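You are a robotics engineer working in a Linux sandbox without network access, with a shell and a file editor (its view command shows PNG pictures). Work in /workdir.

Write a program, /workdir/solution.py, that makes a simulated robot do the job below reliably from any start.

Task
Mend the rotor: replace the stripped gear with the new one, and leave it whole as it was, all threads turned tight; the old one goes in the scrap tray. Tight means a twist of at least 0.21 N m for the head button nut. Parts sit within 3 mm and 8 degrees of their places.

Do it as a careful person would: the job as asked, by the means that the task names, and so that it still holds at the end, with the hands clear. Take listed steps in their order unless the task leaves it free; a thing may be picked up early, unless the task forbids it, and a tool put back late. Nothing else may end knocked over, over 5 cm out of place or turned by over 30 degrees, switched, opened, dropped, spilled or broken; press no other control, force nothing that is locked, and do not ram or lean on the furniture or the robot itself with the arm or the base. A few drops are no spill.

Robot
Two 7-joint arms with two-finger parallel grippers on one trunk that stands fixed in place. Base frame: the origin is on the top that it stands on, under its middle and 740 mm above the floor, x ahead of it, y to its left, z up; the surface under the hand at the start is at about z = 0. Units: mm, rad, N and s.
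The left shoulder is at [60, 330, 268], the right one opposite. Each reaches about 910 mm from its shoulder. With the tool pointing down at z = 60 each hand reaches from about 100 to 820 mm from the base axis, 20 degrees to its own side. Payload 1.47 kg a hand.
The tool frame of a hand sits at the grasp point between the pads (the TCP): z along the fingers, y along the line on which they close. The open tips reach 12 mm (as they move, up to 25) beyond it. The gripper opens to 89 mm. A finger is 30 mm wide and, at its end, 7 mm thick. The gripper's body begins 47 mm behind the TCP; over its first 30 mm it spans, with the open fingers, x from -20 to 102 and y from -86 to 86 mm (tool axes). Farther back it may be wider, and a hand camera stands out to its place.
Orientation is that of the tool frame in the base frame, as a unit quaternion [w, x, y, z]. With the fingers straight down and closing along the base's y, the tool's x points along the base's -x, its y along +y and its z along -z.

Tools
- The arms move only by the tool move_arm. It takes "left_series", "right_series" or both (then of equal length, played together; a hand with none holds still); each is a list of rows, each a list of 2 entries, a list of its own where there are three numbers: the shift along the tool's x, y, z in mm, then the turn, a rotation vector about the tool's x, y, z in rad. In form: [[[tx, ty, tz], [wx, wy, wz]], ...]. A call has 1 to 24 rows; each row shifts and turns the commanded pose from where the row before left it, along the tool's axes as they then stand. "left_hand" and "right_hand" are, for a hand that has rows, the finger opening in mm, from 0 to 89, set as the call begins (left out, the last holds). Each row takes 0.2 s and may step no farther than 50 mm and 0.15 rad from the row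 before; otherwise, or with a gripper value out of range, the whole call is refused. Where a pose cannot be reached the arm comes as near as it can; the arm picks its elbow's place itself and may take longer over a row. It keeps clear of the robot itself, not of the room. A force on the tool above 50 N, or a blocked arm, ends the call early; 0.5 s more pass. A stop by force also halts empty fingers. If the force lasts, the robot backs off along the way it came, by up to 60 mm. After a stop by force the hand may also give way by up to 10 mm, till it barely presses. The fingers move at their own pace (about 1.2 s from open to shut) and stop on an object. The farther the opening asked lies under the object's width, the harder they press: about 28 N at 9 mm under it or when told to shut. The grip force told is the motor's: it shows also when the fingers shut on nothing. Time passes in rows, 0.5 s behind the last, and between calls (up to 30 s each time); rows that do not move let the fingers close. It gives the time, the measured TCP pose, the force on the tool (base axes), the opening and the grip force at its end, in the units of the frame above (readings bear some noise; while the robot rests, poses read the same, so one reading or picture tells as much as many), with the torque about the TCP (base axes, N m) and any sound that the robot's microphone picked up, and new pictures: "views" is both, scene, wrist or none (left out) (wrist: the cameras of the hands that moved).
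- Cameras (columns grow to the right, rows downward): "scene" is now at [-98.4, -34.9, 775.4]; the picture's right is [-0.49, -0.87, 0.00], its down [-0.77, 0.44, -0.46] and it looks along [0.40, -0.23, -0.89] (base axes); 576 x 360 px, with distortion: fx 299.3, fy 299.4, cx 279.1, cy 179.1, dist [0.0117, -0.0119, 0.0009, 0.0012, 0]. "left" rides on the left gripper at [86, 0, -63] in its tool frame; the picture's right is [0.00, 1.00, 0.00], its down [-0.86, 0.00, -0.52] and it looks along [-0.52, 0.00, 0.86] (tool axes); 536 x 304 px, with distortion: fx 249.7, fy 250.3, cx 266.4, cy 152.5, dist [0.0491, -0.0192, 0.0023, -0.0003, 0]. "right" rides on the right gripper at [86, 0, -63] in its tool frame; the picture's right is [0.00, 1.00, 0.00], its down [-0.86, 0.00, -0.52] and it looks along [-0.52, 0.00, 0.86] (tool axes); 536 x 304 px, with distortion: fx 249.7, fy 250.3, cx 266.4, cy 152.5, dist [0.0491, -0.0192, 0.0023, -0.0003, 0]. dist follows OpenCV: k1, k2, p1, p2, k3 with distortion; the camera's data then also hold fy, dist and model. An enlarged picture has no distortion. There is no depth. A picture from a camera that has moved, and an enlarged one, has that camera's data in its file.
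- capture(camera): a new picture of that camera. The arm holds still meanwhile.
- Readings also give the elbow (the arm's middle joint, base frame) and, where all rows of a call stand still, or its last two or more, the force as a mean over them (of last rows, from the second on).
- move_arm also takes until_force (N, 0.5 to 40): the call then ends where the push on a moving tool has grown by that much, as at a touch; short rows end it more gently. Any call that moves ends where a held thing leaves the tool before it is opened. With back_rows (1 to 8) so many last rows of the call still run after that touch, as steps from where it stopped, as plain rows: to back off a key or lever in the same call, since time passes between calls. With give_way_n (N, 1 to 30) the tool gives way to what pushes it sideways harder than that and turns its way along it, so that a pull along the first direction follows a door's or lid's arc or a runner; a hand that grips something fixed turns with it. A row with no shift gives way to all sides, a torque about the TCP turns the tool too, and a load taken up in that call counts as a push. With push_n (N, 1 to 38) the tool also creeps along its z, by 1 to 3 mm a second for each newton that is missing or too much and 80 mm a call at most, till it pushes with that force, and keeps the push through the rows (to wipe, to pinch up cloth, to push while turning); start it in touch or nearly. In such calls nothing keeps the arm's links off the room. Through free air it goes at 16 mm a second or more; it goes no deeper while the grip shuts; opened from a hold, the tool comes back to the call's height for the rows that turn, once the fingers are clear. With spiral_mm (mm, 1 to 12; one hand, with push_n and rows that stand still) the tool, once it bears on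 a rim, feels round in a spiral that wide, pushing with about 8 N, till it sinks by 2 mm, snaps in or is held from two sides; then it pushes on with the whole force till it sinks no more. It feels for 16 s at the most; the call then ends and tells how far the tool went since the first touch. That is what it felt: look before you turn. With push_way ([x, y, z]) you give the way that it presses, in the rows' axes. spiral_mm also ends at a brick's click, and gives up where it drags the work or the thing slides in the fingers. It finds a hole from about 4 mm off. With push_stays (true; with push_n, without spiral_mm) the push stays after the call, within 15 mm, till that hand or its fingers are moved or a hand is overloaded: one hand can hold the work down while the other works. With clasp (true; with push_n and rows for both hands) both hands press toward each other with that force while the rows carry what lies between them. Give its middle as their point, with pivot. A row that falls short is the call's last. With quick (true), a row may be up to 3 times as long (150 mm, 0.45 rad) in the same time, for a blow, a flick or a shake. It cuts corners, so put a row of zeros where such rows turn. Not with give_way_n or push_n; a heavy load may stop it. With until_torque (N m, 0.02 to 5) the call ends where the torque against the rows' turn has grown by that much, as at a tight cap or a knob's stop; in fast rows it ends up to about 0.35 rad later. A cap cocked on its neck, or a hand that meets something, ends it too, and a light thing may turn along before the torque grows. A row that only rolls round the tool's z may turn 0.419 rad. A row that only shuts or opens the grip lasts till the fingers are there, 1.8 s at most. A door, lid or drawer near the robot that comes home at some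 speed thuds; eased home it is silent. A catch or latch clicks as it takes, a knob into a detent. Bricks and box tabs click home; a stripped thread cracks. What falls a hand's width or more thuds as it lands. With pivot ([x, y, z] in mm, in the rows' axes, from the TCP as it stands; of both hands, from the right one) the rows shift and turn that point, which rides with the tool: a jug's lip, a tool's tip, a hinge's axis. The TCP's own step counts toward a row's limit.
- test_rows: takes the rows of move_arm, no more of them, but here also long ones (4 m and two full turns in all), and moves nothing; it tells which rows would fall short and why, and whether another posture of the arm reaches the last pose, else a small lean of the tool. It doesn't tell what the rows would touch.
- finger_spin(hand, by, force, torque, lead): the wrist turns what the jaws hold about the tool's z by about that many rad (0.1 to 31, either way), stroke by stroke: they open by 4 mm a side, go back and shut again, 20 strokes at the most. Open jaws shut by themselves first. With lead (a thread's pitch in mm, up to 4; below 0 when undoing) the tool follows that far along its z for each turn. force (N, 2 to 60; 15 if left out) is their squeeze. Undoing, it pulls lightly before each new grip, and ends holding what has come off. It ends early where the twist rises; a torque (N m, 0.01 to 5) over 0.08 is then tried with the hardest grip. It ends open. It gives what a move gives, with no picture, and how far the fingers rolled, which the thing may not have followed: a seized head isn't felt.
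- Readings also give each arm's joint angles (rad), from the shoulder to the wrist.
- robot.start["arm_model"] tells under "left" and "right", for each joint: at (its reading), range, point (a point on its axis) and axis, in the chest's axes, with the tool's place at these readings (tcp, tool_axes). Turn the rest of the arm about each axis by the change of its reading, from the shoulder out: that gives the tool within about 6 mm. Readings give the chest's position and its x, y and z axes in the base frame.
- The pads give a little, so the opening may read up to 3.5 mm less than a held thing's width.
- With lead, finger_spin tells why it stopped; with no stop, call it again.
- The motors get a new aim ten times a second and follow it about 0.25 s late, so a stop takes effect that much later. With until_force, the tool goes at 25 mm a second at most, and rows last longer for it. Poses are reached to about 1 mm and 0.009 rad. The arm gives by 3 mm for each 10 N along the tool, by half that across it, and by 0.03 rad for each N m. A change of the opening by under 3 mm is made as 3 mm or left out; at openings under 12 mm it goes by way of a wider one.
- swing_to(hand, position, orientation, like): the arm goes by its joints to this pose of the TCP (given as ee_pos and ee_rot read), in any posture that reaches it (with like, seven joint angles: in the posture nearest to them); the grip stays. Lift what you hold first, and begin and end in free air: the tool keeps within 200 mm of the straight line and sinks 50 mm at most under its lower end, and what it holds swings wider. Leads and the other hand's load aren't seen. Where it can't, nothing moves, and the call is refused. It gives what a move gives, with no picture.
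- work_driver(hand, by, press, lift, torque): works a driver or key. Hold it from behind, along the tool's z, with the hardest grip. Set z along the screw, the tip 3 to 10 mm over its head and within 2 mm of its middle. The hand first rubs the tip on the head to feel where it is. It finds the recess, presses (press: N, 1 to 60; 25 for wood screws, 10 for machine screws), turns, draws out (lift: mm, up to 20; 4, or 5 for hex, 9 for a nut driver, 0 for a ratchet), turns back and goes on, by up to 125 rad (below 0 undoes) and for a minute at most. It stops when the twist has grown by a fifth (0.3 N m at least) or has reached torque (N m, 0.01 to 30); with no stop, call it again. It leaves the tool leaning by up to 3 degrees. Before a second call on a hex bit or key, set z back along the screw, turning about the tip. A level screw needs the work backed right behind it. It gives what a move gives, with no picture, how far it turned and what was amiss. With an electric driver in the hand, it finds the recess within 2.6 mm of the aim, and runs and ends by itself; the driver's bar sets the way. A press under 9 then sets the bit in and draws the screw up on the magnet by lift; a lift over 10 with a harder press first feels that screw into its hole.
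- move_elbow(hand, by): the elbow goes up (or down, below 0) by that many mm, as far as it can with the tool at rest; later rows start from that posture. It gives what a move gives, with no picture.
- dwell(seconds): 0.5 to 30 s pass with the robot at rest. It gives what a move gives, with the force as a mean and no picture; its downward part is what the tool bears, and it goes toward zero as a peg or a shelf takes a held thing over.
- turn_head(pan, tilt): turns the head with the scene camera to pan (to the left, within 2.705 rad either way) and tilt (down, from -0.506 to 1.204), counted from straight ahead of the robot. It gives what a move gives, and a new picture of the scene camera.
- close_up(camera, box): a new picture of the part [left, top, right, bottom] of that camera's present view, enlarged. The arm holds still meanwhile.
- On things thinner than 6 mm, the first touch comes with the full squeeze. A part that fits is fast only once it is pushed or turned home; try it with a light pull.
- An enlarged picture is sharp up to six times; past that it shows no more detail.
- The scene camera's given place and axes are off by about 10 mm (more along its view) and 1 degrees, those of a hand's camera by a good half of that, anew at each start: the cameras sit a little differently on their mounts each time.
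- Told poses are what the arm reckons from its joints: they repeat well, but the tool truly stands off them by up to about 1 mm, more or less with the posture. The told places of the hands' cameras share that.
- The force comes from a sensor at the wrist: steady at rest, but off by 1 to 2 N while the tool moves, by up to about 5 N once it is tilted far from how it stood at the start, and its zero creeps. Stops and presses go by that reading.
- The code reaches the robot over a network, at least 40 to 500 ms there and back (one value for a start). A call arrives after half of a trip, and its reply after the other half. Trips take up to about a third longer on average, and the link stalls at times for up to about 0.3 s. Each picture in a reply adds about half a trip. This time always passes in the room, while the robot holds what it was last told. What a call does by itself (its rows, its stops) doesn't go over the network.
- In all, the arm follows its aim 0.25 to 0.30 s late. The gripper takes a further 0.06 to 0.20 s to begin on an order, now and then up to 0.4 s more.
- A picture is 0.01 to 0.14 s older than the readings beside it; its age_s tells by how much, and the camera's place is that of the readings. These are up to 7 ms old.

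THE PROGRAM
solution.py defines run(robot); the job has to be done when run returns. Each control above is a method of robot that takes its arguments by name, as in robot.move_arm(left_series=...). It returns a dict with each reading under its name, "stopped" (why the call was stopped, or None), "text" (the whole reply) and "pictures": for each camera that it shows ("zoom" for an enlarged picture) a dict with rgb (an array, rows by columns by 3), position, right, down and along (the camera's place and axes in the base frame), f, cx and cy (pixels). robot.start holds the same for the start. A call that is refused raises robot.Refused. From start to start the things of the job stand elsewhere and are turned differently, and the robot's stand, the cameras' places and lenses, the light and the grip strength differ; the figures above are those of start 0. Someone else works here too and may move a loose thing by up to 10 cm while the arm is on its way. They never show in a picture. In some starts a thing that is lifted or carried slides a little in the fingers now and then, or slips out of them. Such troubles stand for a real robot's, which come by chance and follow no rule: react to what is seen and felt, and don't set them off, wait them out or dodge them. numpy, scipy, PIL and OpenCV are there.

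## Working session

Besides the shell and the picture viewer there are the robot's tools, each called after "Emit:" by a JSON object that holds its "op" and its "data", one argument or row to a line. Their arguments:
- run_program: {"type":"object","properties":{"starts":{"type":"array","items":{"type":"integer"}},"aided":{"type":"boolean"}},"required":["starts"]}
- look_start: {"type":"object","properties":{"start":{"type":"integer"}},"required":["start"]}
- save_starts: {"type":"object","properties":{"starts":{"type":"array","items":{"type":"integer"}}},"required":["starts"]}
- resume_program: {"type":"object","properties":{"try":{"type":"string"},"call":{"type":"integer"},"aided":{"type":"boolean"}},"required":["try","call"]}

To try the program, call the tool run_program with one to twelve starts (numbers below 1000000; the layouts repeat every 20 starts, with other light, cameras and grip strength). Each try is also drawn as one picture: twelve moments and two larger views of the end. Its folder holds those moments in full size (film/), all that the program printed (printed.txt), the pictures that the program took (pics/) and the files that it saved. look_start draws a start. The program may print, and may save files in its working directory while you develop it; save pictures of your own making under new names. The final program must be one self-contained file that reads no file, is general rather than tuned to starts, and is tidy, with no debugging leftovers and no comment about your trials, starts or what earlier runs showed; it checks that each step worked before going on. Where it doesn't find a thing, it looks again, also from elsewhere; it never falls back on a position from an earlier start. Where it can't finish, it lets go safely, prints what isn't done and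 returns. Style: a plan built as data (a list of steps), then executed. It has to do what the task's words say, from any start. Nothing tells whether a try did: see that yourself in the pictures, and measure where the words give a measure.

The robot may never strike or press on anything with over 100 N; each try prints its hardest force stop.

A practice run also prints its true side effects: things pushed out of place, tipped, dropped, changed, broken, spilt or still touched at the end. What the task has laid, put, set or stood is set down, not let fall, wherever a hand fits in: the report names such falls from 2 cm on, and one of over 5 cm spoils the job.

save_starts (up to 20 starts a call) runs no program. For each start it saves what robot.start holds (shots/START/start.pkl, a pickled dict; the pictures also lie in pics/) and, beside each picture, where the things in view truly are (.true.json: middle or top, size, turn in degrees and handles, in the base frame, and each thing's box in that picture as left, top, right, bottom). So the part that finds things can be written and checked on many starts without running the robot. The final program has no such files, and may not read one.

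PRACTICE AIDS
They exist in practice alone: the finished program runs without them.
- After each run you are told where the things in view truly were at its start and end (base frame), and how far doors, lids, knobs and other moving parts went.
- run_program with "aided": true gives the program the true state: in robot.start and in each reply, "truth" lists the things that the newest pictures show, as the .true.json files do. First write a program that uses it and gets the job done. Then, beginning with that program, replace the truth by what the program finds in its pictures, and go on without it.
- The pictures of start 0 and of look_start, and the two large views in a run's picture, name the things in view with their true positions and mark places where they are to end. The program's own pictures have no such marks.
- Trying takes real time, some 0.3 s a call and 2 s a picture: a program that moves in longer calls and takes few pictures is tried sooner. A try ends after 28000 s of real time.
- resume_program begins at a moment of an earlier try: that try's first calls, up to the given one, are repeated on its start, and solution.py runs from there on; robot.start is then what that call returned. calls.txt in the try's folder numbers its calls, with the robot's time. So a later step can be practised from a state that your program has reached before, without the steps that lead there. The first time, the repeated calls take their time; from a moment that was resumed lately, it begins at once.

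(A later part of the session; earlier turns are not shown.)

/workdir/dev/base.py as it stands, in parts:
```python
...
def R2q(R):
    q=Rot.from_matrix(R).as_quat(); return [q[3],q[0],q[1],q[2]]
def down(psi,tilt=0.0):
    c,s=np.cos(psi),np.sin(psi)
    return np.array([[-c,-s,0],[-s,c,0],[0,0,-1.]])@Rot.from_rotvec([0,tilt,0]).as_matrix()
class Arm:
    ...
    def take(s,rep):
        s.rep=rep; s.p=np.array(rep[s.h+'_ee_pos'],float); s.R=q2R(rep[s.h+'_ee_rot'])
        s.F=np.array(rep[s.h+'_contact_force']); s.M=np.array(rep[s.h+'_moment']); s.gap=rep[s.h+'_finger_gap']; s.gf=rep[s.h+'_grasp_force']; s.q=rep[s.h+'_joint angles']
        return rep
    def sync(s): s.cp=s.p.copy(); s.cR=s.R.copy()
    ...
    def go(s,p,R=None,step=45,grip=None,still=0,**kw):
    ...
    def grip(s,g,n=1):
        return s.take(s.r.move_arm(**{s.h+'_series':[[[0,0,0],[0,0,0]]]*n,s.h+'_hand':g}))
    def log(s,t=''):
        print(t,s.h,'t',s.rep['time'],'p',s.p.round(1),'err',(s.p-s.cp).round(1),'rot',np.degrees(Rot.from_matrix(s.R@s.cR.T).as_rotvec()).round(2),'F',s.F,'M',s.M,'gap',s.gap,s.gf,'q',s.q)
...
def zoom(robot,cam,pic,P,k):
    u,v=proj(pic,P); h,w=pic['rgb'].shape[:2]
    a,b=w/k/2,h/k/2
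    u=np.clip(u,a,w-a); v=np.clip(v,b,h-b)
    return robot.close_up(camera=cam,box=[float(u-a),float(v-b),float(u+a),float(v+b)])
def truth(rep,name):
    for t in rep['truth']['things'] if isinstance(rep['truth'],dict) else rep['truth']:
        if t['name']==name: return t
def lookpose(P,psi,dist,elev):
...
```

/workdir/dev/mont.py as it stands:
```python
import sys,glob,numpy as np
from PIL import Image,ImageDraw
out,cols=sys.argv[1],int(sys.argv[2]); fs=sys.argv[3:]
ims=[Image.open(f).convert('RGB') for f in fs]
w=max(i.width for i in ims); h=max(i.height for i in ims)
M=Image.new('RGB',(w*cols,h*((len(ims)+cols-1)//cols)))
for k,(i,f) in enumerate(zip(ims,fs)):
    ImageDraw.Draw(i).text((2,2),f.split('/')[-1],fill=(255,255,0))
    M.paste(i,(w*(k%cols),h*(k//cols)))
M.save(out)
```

View /workdir/pics/a.png

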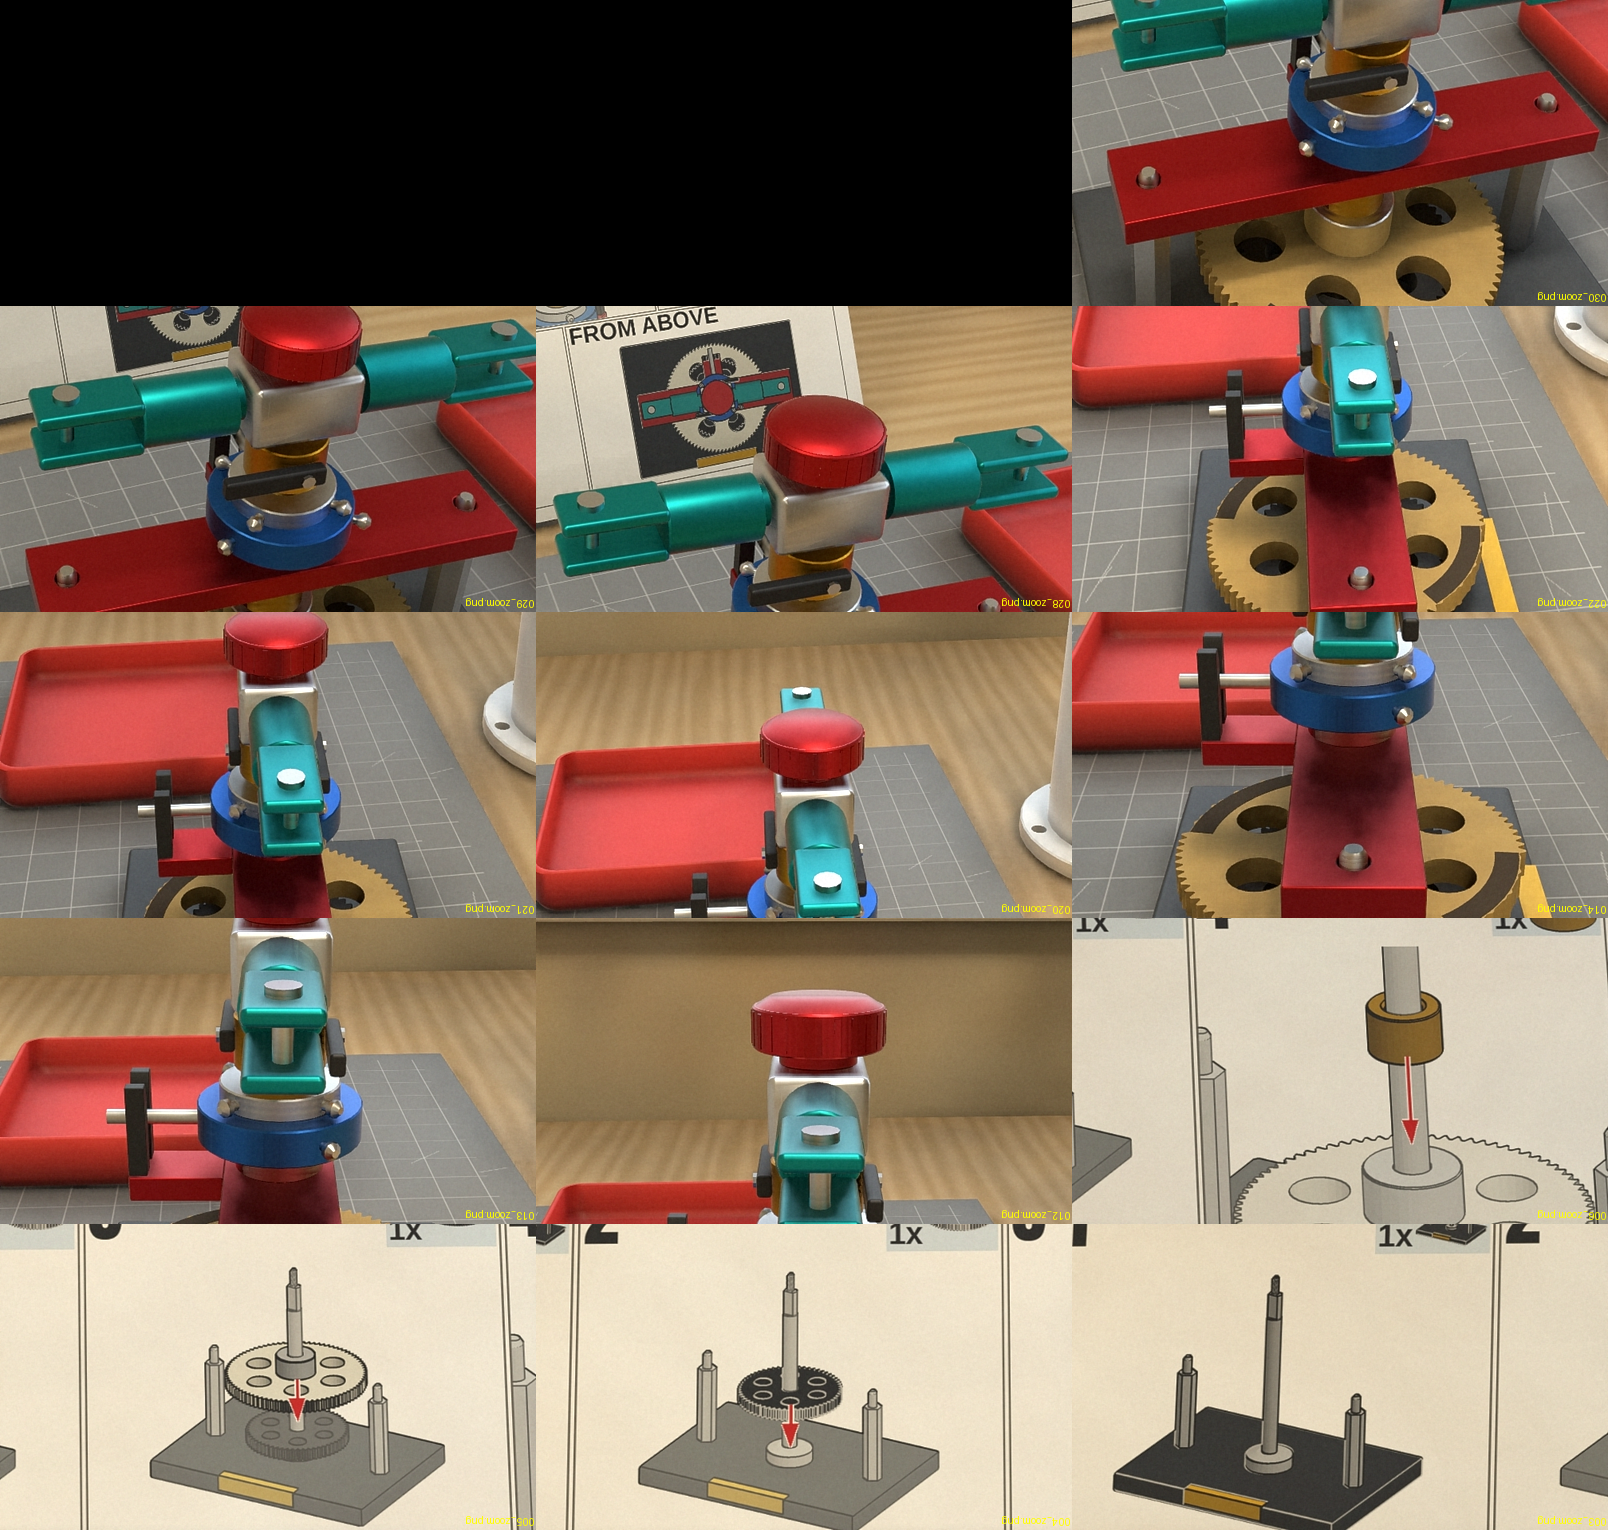

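View /workdir/pics/b.png

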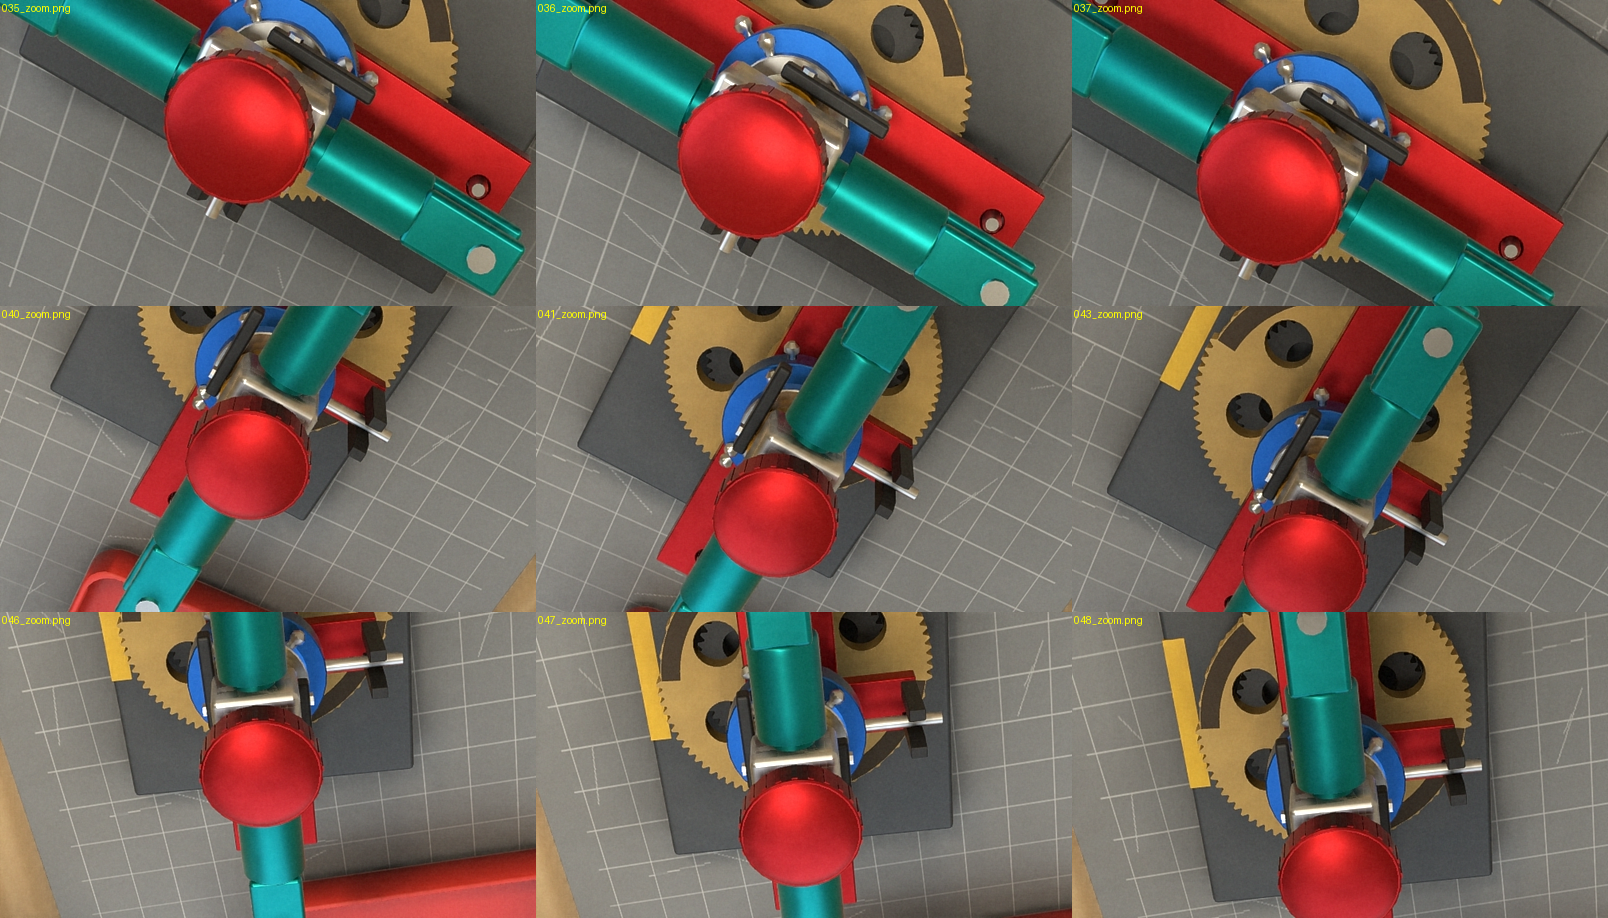

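View /workdir/runs/004_start4/film.png

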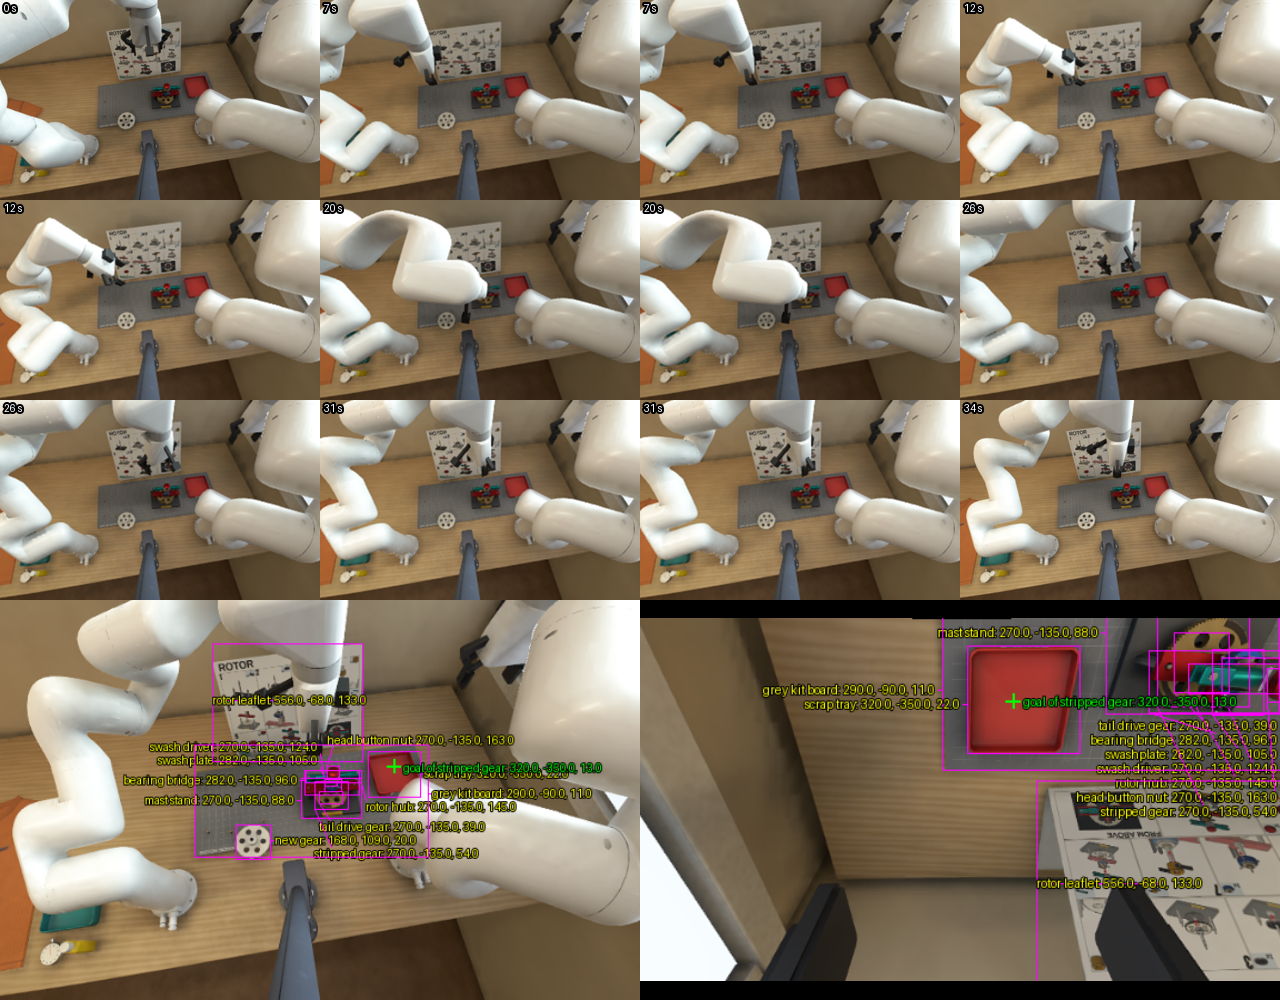

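```bash
cd /workdir; cat > dev/e1.py <<'EOF'
def run(robot):
    L=Arm(robot,'left'); A=Arm(robot,'right')
    L.go([300,250,350],down(0.5)); L.log()
    rep=L.take(robot.swing_to(hand='left',position=[330,260,260],orientation=R2q(lookpose([330,-130,330],-1.57,400,0.15)[1]))); L.sync(); L.log('sw'); print(rep['text'])
    A.go([330,-300,330],down(1.57)); A.log()
    A.go([330,-130,300],down(3.14159)); A.log()
    for g in (89,50,26,0):
        A.grip(g); A.log()
        rep=robot.capture(camera='left'); pic=rep['pictures']['left']
        zoom(robot,'left',pic,A.p+[30,0,40],2.5)
        if g==26: zoom(robot,'left',pic,A.p+[0,0,0],6)
        robot.capture(camera='right')
    A.go([330,-130,300],down(1.57)); A.log()
    for g in (0,26,50,89):
        A.grip(g); A.log()
        rep=robot.capture(camera='left'); pic=rep['pictures']['left']
        zoom(robot,'left',pic,A.p+[0,0,40],2.5)
    A.go([330,-130,300],down(3.14159)); A.log()
    for d in ([1,0,0],[-1,0,0],[0.3,0,0],[0.3,0,0],[0.3,0,0],[0,0.3,0],[0,0.3,0],[0,0.3,0],[0,0,-0.3],[0,0,-0.3],[20,0,0],[-20,0,0],[0,20,0],[0,-20,0],[0,0,20],[0,0,-20],[0,0,0],[0,0,0]):
        A.go(A.cp+d); A.log(str(d))
    L.go(L.cp+[0,100,100])
    A.go([300,50,250]); A.go([300,50,60]); A.log()
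    for g in (89,60,44,30,21,0):
        A.grip(g)
        rep=A.go([300,50,10],until_force=3); print(rep['text'].split('\n')[0],rep['stopped']); A.grip(g,2); A.log('touch')
        A.go([300,50,45])
    print(rep['text'])
EOF
cat dev/base.py dev/e1.py > solution.py
```

```text
(no output)
```

Emit:
{"op": "run_program", "data": {
  "starts": [4],
  "aided": true
}}

```text
start 4: the program ran to its end; ended at 93 s after 80 calls; force stops 0; side effects: none; picture: runs/005_start4/film.png
truly, at the start (base frame, mm): mast stand middle [270.0, -135.0, 88.0], turned -94.0 degrees; tail drive gear middle [270.0, -135.0, 39.0], turned -94.0 degrees; new gear middle [168.0, 109.0, 20.0], turned -160.0 degrees; bearing bridge middle [282.0, -135.0, 96.0], turned -94.0 degrees; swashplate middle [282.0, -135.0, 105.0], turned -94.0 degrees; swash driver middle [270.0, -135.0, 124.0], turned -94.0 degrees; rotor hub middle [270.0, -135.0, 145.0], turned -94.0 degrees; head button nut middle [270.0, -135.0, 163.0], turned -94.0 degrees; stripped gear middle [270.0, -135.0, 54.0], turned -94.0 degrees; scrap top [320.0, -350.0, 13.0], turned -90.0 degrees; rotor leaflet middle [556.0, -68.0, 133.0], turned -88.0 degrees; grey kit board middle [290.0, -90.0, 11.0], turned -90.0 degrees; scrap tray middle [320.0, -350.0, 22.0], turned -90.0 degrees
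truly, at the end (base frame, mm): mast stand middle [270.0, -134.0, 88.0], turned -94.0 degrees; tail drive gear middle [270.0, -134.0, 39.0], turned -94.0 degrees; new gear middle [168.0, 109.0, 20.0], turned -160.0 degrees; bearing bridge middle [282.0, -135.0, 96.0], turned -94.0 degrees; swashplate middle [282.0, -135.0, 105.0], turned -94.0 degrees; swash driver middle [270.0, -134.0, 124.0], turned -94.0 degrees; rotor hub middle [270.0, -134.0, 145.0], turned -94.0 degrees; head button nut middle [270.0, -134.0, 163.0], turned -94.0 degrees; stripped gear middle [270.0, -134.0, 54.0], turned -94.0 degrees; scrap top [320.0, -350.0, 13.0], turned -90.0 degrees; grey kit board middle [290.0, -90.0, 11.0], turned -90.0 degrees; rotor leaflet middle [556.0, -68.0, 133.0], turned -88.0 degrees; scrap tray middle [320.0, -350.0, 22.0], turned -90.0 degrees
1] err [0.  0.  0.1] rot [0. 0. 0.] F [-0.2  0.3  0.1] M [-0.04 -0.04  0.01] gap 29.9 0.1 q [0.461, 0.326, 0.531, 2.316, -0.311, 0.56, 1.232]
STOP stopped in row 1 (right hand): the force on the tool changed by as much as was asked; the commanded pose now lies on the row's line, as far along as the tool got
stop right t 85.3 p [300.1  50.   34.4] err [0. 0. 0.] rot [0. 0. 0.] F [-0.4 -0.7  1.3] M [0.05 0.   0.  ] gap 20.8 0.1 q [0.463, 0.325, 0.529, 2.316, -0.307, 0.562, 1.229]
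time: 85.3 stopped in row 1 (right hand): the force on the tool changed by as much as was asked; the commanded pose now lies on the row's line, as far along as the tool got
touch right t 86.4 p [300.2  49.9  34.5] err [ 0.1 -0.1  0.1] rot [0.11 0.   0.  ] F [-0.3 -0.3  0.9] M [ 0.05  0.   -0.01] gap 20.8 0.0 q [0.463, 0.325, 0.529, 2.318, -0.307, 0.562, 1.229]
STOP stopped in row 1 (right hand): the force on the tool changed by as much as was asked; the commanded pose now lies on the row's line, as far along as the tool got
stop right t 90.5 p [300.1  49.8  33.6] err [0. 0. 0.] rot [0. 0. 0.] F [-0.6 -0.3  0.9] M [ 0.   -0.03  0.  ] gap 0.0 22.0 q [0.466, 0.326, 0.525, 2.316, -0.309, 0.56, 1.23]
time: 90.5 stopped in row 1 (right hand): the force on the tool changed by as much as was asked; the commanded pose now lies on the row's line, as far along as the tool got
touch right t 91.7 p [300.2  49.7  33.6] err [ 0.1 -0.1  0. ] rot [0. 0. 0.] F [-0.3 -0.2  0.4] M [ 0.05 -0.02  0.  ] gap 0.0 22.0 q [0.466, 0.326, 0.525, 2.318, -0.309, 0.559, 1.23]
time: 90.5
left_ee_pos: [329.7, 359.9, 360.3]
left_ee_rot: [0.302, 0.639, 0.641, -0.3]
left_contact_force: [0.0, -0.7, 0.0]
left_moment: [0.07, 0.0, 0.0]
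left_finger_gap: 88.9
left_grasp_force: 0.0
left_joint angles: [-0.859, -0.41, 0.101, 2.206, 0.681, 1.962, 0.853]
left_elbow: [19.0, 275.1, 558.2]
right_ee_pos: [300.1, 49.8, 33.6]
right_ee_rot: [-0.001, 1.0, 0.001, 0.001]
right_contact_force: [-0.6, -0.3, 0.9]
right_moment: [0.0, -0.03, 0.0]
right_finger_gap: 0.0
right_grasp_force: 22.0
right_joint angles: [0.466, 0.326, 0.525, 2.316, -0.309, 0.56, 1.23]
right_elbow: [171.0, -244.8, 531.0]
right joints allow a turn about the tool's z of: [2.094, -4.887]
chest position: [0.1, 0.1, 268.1]
chest axes: [[1.0, 0.0, 0.0], [0.0, 1.0, 0.0], [0.0, 0.0, 1.0]]
head pan, tilt: [-0.166, 1.136]
stopped in row 1 (right hand): the force on the tool changed by as much as was asked; the commanded pose now lies on the row's line, as far along as the tool got
```

```bash
cd /workdir; grep -v '^STOP\|^time\|^stop' runs/005_start4/printed.txt | cut -c1-190 | head -62; python3 dev/mont.py pics/a.png 3 $(ls runs/005_start4/pics/*zoom.png) $(ls runs/005_start4/pics/*right.png | tail -3)
```

```text
 left t 2.9 p [301.  249.8 350. ] err [ 1.  -0.2  0. ] rot [-0.05 -0.25  0.06] F [-0.1 -0.3  0.1] M [ 0.04 -0.01  0.01] gap 88.9 0.1 q [0.531, -0.773, -0.127, 2.323, -0.091, 1.583, -2.203]
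sw left t 8.0 p [329.7 259.5 259.8] err [0. 0. 0.] rot [0. 0. 0.] F [-0.5 -0.6  0. ] M [ 0.07 -0.03  0.04] gap 88.9 0.0 q [-0.784, -0.588, 0.305, 2.602, 0.878, 1.684, 0.834]
left_ee_pos: [329.7, 259.5, 259.8]
left_ee_rot: [0.302, 0.639, 0.641, -0.3]
left_contact_force: [-0.5, -0.6, 0.0]
left_moment: [0.07, -0.03, 0.04]
left_finger_gap: 88.9
left_grasp_force: 0.0
left_joint angles: [-0.784, -0.588, 0.305, 2.602, 0.878, 1.684, 0.834]
left_elbow: [-14.0, 232.9, 540.0]
right_ee_pos: [305.1, -430.1, 394.7]
right_ee_rot: [0.0, 0.0, 1.0, 0.0]
right_contact_force: [-0.2, -0.1, 0.2]
right_moment: [0.02, -0.03, 0.0]
right_finger_gap: 88.9
right_grasp_force: 0.1
right_joint angles: [-0.75, -0.705, 0.211, 2.145, 0.138, 1.691, 2.571]
right_elbow: [-42.9, -219.0, 524.0]
chest position: [0.1, 0.1, 268.1]
chest axes: [[1.0, 0.0, 0.0], [0.0, 1.0, 0.0], [0.0, 0.0, 1.0]]
head pan, tilt: [-0.166, 1.136]
 right t 11.1 p [ 329.8 -300.4  329.7] err [-0.2 -0.4 -0.3] rot [-0.16  0.32  0.37] F [-0.1 -0.2  0. ] M [ 0.04 -0.01 -0.01] gap 88.9 0.0 q [-0.208, -0.73, 0.213, 2.349, 0.138, 1.517, 1.51]
 right t 14.2 p [ 329.9 -129.3  300.1] err [-0.1  0.7  0.1] rot [-0.11 -0.11  0.  ] F [ 0.  -0.1  0. ] M [0.05 0.01 0.  ] gap 88.9 0.1 q [0.284, -0.511, 0.283, 2.292, 0.14, 1.347, 0.503]
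 right t 15.2 p [ 329.9 -130.4  300. ] err [-0.1 -0.4  0. ] rot [ 0.11 -0.   -0.11] F [ 0.  -0.3  0.2] M [0.05 0.   0.  ] gap 88.9 0.1 q [0.284, -0.515, 0.279, 2.295, 0.141, 1.346, 0.499]
 right t 17.7 p [ 329.9 -130.4  300. ] err [-0.1 -0.4  0. ] rot [ 0.11 -0.   -0.11] F [-0.2 -0.2  0.2] M [ 0.03 -0.02 -0.01] gap 49.9 0.0 q [0.284, -0.515, 0.279, 2.295, 0.141, 1.346, 0.499]
 right t 20.2 p [ 329.9 -130.4  300. ] err [-0.1 -0.4  0. ] rot [ 0.11 -0.   -0.11] F [ 0.  -0.3  0.1] M [0.04 0.   0.  ] gap 26.0 0.0 q [0.284, -0.515, 0.279, 2.295, 0.141, 1.346, 0.499]
 right t 22.9 p [ 329.9 -130.4  300. ] err [-0.1 -0.4  0. ] rot [ 0.11 -0.   -0.11] F [-0.1 -0.3  0.3] M [ 0.05 -0.01  0.  ] gap 0.0 22.8 q [0.284, -0.515, 0.279, 2.295, 0.141, 1.346, 0.499]
 right t 27.1 p [ 330.4 -129.9  300.2] err [0.4 0.1 0.2] rot [ 0.16 -0.   -0.12] F [-0.1  0.  -0.1] M [ 0.   -0.01  0.  ] gap 0.0 22.7 q [-0.061, -0.588, 0.539, 2.283, 0.297, 1.388, 1.916]
 right t 28.0 p [ 330.  -130.2  299.8] err [ 0.  -0.2 -0.2] rot [ 0.16 -0.    0.05] F [-0.2 -0.2 -0.1] M [ 0.02 -0.02  0.01] gap 0.0 22.9 q [-0.059, -0.59, 0.538, 2.285, 0.297, 1.386, 1.915]
 right t 30.1 p [ 330.  -130.2  299.7] err [ 0.  -0.2 -0.3] rot [ 0.16 -0.    0.05] F [ 0.  -0.2  0. ] M [0.03 0.   0.  ] gap 26.0 0.1 q [-0.059, -0.59, 0.538, 2.285, 0.297, 1.386, 1.915]
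 right t 32.1 p [ 330.  -130.2  299.7] err [ 0.  -0.2 -0.3] rot [ 0.16 -0.    0.21] F [ 0.  -0.1 -0.2] M [0.02 0.01 0.01] gap 49.9 0.0 q [-0.059, -0.59, 0.538, 2.285, 0.297, 1.386, 1.915]
 right t 34.2 p [ 330.  -130.2  299.6] err [ 0.  -0.2 -0.4] rot [ 0.16 -0.    0.21] F [ 0.  -0.3 -0.1] M [0.04 0.01 0.  ] gap 88.9 0.0 q [-0.059, -0.59, 0.538, 2.286, 0.297, 1.386, 1.915]
 right t 38.0 p [ 330.4 -130.1  299.6] err [ 0.4 -0.1 -0.4] rot [0. 0. 0.] F [-0.2 -0.3  0.3] M [ 0.05 -0.03  0.  ] gap 88.9 0.1 q [0.284, -0.513, 0.281, 2.293, 0.14, 1.344, 0.499]
[1, 0, 0] right t 38.9 p [ 331.2 -129.9  299.5] err [ 0.2  0.1 -0.5] rot [0. 0. 0.] F [-0.5 -0.4  0. ] M [ 0.05 -0.07  0.  ] gap 88.9 0.0 q [0.283, -0.51, 0.281, 2.292, 0.14, 1.344, 0.497]
[-1, 0, 0] right t 39.8 p [ 330.1 -129.9  299.4] err [ 0.1  0.1 -0.6] rot [-0.   -0.11  0.  ] F [-0.2 -0.3  0.1] M [ 0.05 -0.02  0.01] gap 88.9 0.1 q [0.284, -0.513, 0.281, 2.293, 0.14, 1.34
[0.3, 0, 0] right t 40.7 p [ 330.1 -130.   299.4] err [-0.2  0.  -0.6] rot [0. 0. 0.] F [-0.1 -0.3  0. ] M [ 0.05 -0.01  0.  ] gap 88.9 0.1 q [0.284, -0.511, 0.281, 2.293, 0.14, 1.344, 0.499
[0.3, 0, 0] right t 41.7 p [ 330.1 -130.   299.4] err [-0.5  0.  -0.6] rot [-0.   -0.11  0.  ] F [ 0.1 -0.3 -0.1] M [0.04 0.02 0.  ] gap 88.9 0.0 q [0.284, -0.511, 0.281, 2.293, 0.14, 1.344,
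[0.3, 0, 0] right t 42.6 p [ 330.1 -130.   299.4] err [-0.8  0.  -0.6] rot [-0.   -0.11  0.  ] F [-0.1 -0.4 -0.1] M [0.05 0.   0.  ] gap 88.9 0.1 q [0.284, -0.511, 0.281, 2.293, 0.14, 1.344,
[0, 0.3, 0] right t 43.5 p [ 330.1 -130.   299.4] err [-0.8 -0.3 -0.6] rot [-0.   -0.11  0.  ] F [-0.2 -0.2 -0.1] M [ 0.03 -0.02  0.01] gap 88.9 0.1 q [0.284, -0.511, 0.281, 2.293, 0.14, 1.3
[0, 0.3, 0] right t 44.5 p [ 330.1 -130.   299.4] err [-0.8 -0.6 -0.6] rot [-0.   -0.11  0.  ] F [-0.1 -0.2  0. ] M [ 0.02 -0.01  0.  ] gap 88.9 0.1 q [0.284, -0.511, 0.281, 2.293, 0.14, 1.3
[0, 0.3, 0] right t 45.4 p [ 330.5 -128.8  299.6] err [-0.4  0.3 -0.4] rot [0. 0. 0.] F [-0.1 -0.3 -0.2] M [0.04 0.   0.01] gap 88.9 0.0 q [0.284, -0.51, 0.283, 2.292, 0.141, 1.344, 0.501]
[0, 0, -0.3] right t 46.3 p [ 330.5 -128.8  299.7] err [-0.4  0.3  0. ] rot [-0.   -0.11  0.  ] F [-0.1 -0.3 -0.4] M [ 0.04 -0.01  0.01] gap 88.9 0.1 q [0.284, -0.51, 0.283, 2.292, 0.141, 1.
[0, 0, -0.3] right t 47.3 p [ 330.5 -128.8  299.6] err [-0.4  0.3  0.2] rot [0. 0. 0.] F [-0.1 -0.2 -0.1] M [ 0.03 -0.01  0.01] gap 88.9 0.0 q [0.284, -0.51, 0.283, 2.292, 0.141, 1.344, 0.50
[20, 0, 0] right t 48.2 p [ 351.2 -129.4  299.7] err [ 0.3 -0.3  0.3] rot [0. 0. 0.] F [-0.2 -0.3 -0.1] M [ 0.05 -0.04  0.  ] gap 88.9 0.0 q [0.267, -0.447, 0.274, 2.248, 0.122, 1.328, 0.485
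[-20, 0, 0] right t 49.1 p [ 330.5 -129.4  299.8] err [-0.4 -0.3  0.4] rot [ 0.11 -0.23  0.  ] F [-0.4 -0.4 -0.2] M [ 0.06 -0.06  0.  ] gap 88.9 0.1 q [0.283, -0.511, 0.283, 2.293, 0.14, 1.3
[0, 20, 0] right t 50.1 p [ 331.1 -109.4  299. ] err [ 0.2 -0.3 -0.4] rot [0. 0. 0.] F [-0.5 -0.1 -0.1] M [ 0.02 -0.07  0.  ] gap 88.9 0.0 q [0.29, -0.468, 0.319, 2.258, 0.145, 1.333, 0.543]
[0, -20, 0] right t 51.0 p [ 330.6 -129.2  299.3] err [-0.3 -0.1 -0.1] rot [ 0.11 -0.11  0.11] F [ 0.  -0.2  0.1] M [0.03 0.   0.  ] gap 88.9 0.0 q [0.283, -0.511, 0.283, 2.295, 0.141, 1.34,
[0, 0, 20] right t 51.9 p [ 330.2 -129.5  319.4] err [-0.7 -0.4  0. ] rot [ 0.11 -0.11  0.  ] F [-0.4 -0.6  0. ] M [ 0.08 -0.05 -0.01] gap 88.9 0.0 q [0.281, -0.511, 0.278, 2.236, 0.136, 1.4
[0, 0, -20] right t 52.8 p [ 330.8 -128.9  299.6] err [-0.1  0.2  0.2] rot [0.   0.   0.11] F [-0.2 -0.6  0.4] M [ 0.09 -0.02  0.  ] gap 88.9 0.0 q [0.283, -0.508, 0.284, 2.29, 0.141, 1.344,
[0, 0, 0] right t 53.8 p [ 330.7 -129.1  299.8] err [-0.2 -0.   0.4] rot [-0.   -0.11  0.  ] F [ 0.  -0.4  0.3] M [0.07 0.   0.  ] gap 88.9 0.0 q [0.283, -0.51, 0.284, 2.292, 0.141, 1.344, 0
[0, 0, 0] right t 54.7 p [ 330.7 -129.1  299.8] err [-0.2 -0.   0.4] rot [0. 0. 0.] F [-0.2 -0.3  0.4] M [ 0.05 -0.02  0.  ] gap 88.9 0.1 q [0.283, -0.51, 0.284, 2.292, 0.141, 1.344, 0.499]
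 right t 60.5 p [300.9  49.1  59.5] err [ 0.9 -0.9 -0.5] rot [ 0.11 -0.11  0.  ] F [ 0.1  0.  -0.3] M [-0.01  0.02  0.  ] gap 88.9 0.1 q [0.415, 0.258, 0.585, 2.314, -0.244, 0.623, 1.182]
touch right t 66.0 p [299.6  50.3  21.6] err [0. 0. 0.] rot [0. 0. 0.] F [-0.3  0.3  0.4] M [-0.03 -0.06  0.01] gap 88.9 0.1 q [0.471, 0.363, 0.515, 2.314, -0.351, 0.534, 1.262]
touch right t 71.7 p [300.3  49.6  30.4] err [0. 0. 0.] rot [0. 0. 0.] F [-0.8  0.1  1. ] M [-0.01 -0.06 -0.01] gap 60.1 0.0 q [0.461, 0.337, 0.529, 2.316, -0.323, 0.553, 1.241]
touch right t 76.7 p [299.9  50.   33. ] err [-0.1 -0.1  0. ] rot [0. 0. 0.] F [-0.1 -0.2  0.7] M [ 0.03  0.03 -0.01] gap 43.9 0.3 q [0.461, 0.33, 0.531, 2.316, -0.316, 0.559, 1.236]
touch right t 81.7 p [299.8  50.1  34.1] err [0.  0.  0.1] rot [0. 0. 0.] F [-0.2  0.3  0.1] M [-0.04 -0.04  0.01] gap 29.9 0.1 q [0.461, 0.326, 0.531, 2.316, -0.311, 0.56, 1.232]
touch right t 86.4 p [300.2  49.9  34.5] err [ 0.1 -0.1  0.1] rot [0.11 0.   0.  ] F [-0.3 -0.3  0.9] M [ 0.05  0.   -0.01] gap 20.8 0.0 q [0.463, 0.325, 0.529, 2.318, -0.307, 0.562, 1.229]
touch right t 91.7 p [300.2  49.7  33.6] err [ 0.1 -0.1  0. ] rot [0. 0. 0.] F [-0.3 -0.2  0.4] M [ 0.05 -0.02  0.  ] gap 0.0 22.0 q [0.466, 0.326, 0.525, 2.318, -0.309, 0.559, 1.23]
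left_ee_pos: [329.7, 359.9, 360.3]
left_ee_rot: [0.302, 0.639, 0.641, -0.3]
left_contact_force: [0.0, -0.7, 0.0]
left_moment: [0.07, 0.0, 0.0]
```

View /workdir/pics/a.png

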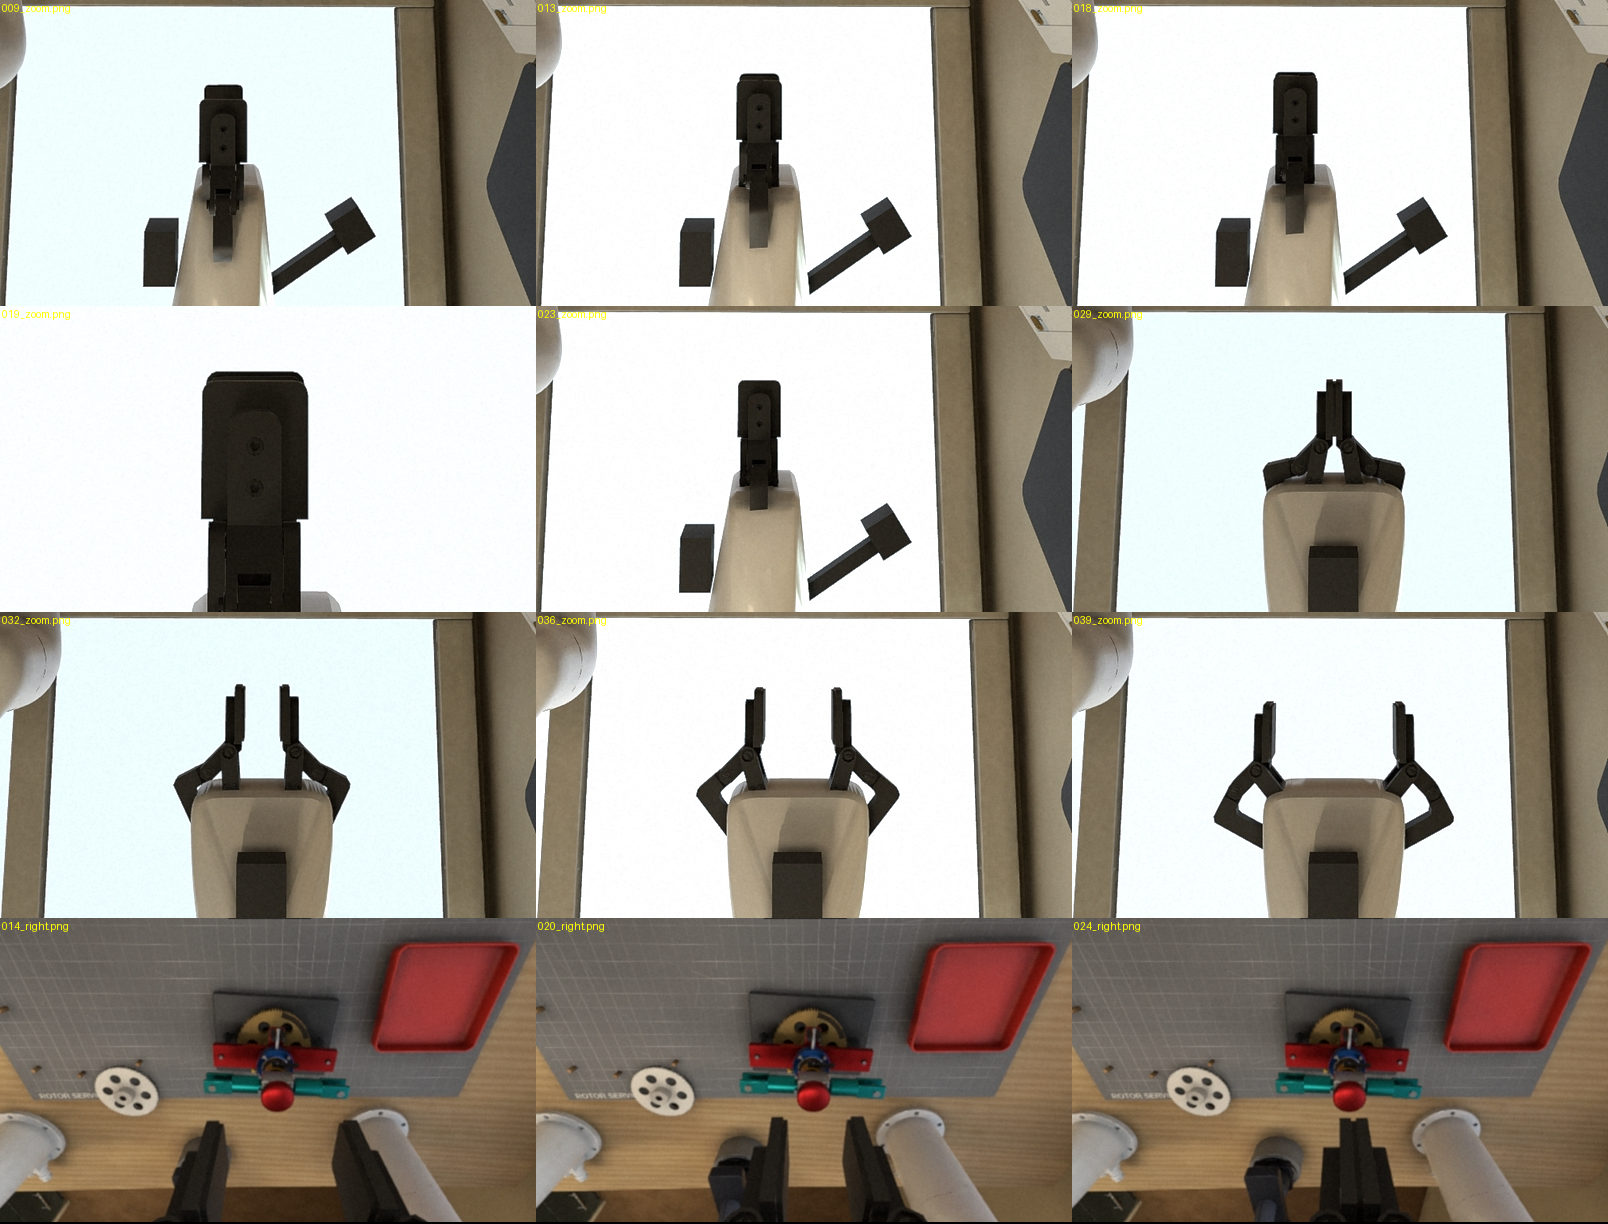

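```bash
cd /workdir; cat > dev/picio.py <<'EOF'
import json,numpy as np
from PIL import Image
def load(f):
    f=f.replace('.png','').replace('.json','')
    d=json.load(open(f+'.json')); 
    for k in ('position','right','down','along','dist'):
        if k in d: d[k]=np.array(d[k],float)
    d['rgb']=np.array(Image.open(f+'.png').convert('RGB')); return d
def ray(p,u,v):
    return p['along']+p['right']*(u-p['cx'])/p['f']+p['down']*(v-p['cy'])/p.get('fy',p['f'])
EOF
python3 -c "
import sys; sys.path.insert(0,'dev')
from picio import *
p=load('runs/005_start4/pics/018_zoom.png')
T=np.array([329.9,-130.4,300.])
def f(u,v,y):
    r=ray(p,u,v); t=(y-p['position'][1])/r[1]; P=p['position']+t*r; return round(P[0]-T[0],1),round(T[2]-P[2],1)
for n,u,v,y in [('tip',1295-1072,72,-143),('box',1218-1072,218,-147),('boxnear',1216-1072,232,-114),('boxnear',1249-1072,232,-114),('boxend',1216-1072,286,-114),('cam',1423-1072,198,-150),('cam',1447-1072,236,-110),('cam',1398-1072,215,-110),('cam',1422-1072,253,-110),('body',1270-1072,166,-160),('body',1330-1072,166,-160),('body',1247-1072,305,-130),('body',1345-1072,305,-130)]:
    print(n,f(u,v,y))
"
python3 -c "
from PIL import Image
Image.open('/workdir/runs/005_start4/pics/018_zoom.png').crop((120,50,400,306)).resize((1120,1024),Image.BICUBIC).point(lambda v:255*(v/255)**0.6).save('/workdir/pics/a.png')"
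```

```text
tip (np.float64(-4.4), np.float64(27.1))
box (np.float64(-63.4), np.float64(-82.4))
boxnear (np.float64(-60.6), np.float64(-82.3))
boxnear (np.float64(-37.0), np.float64(-82.3))
boxend (np.float64(-59.9), np.float64(-118.3))
cam (np.float64(94.7), np.float64(-69.0))
cam (np.float64(103.5), np.float64(-84.1))
cam (np.float64(69.1), np.float64(-69.9))
cam (np.float64(85.4), np.float64(-95.3))
body (np.float64(-24.4), np.float64(-47.2))
body (np.float64(23.3), np.float64(-47.3))
body (np.float64(-39.2), np.float64(-137.4))
body (np.float64(32.0), np.float64(-137.6))
```

```bash
cd /workdir; cat >> dev/base.py <<'EOF'
def tr(rep,*names):
    ts=rep['truth']['things'] if isinstance(rep['truth'],dict) else rep['truth']
    print('   TRUTH',[(t['name'],t.get('centre'),t['yaw'],t.get('tilt'),t.get('foot_top_z')) for t in ts if any(n in t['name'] for n in names)])
def short(rep):
    return ' | '.join(l for l in rep['text'].split('\n') if not l.startswith(('left_','right_','chest','head pan','time')))
EOF
cat > dev/e1.py <<'EOF'
def run(robot):
    L=Arm(robot,'left'); A=Arm(robot,'right')
    m=np.array(truth(robot.start,'mast stand')['centre'])+[0,0.5,0]; yaw=np.radians(truth(robot.start,'mast stand')['yaw'])
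    L.go([300,250,350],down(0.5)); L.log()
    p,R=lookpose([m[0],m[1],140],-1.9,330,0.3)
    rep=L.take(robot.swing_to(hand='left',position=list(p),orientation=R2q(R))); L.sync(); L.log('sw')
    pic=robot.capture(camera='left')['pictures']['left']
    def see(z=160,k=6): 
        r=zoom(robot,'left',pic,[m[0],m[1],z],k); tr(r,'nut','mast','hub')
    A.go([330,-300,330],down(1.57)); A.log()
    psi=yaw+1.5*np.pi
    A.go([m[0],m[1],260],down(psi),grip=50); A.log()
    A.go([m[0],m[1],185]); A.log(); see()
    A.grip(20); A.log('grip'); see()
    for i in range(5):
        rep=A.take(robot.finger_spin(hand='right',by=-6.28,force=25,lead=-1.5)); A.sync(); A.log('spin'); print(short(rep)); see()
        if A.gap<34: break
EOF
cat dev/base.py dev/e1.py > solution.py
```

```text
(no output)
```

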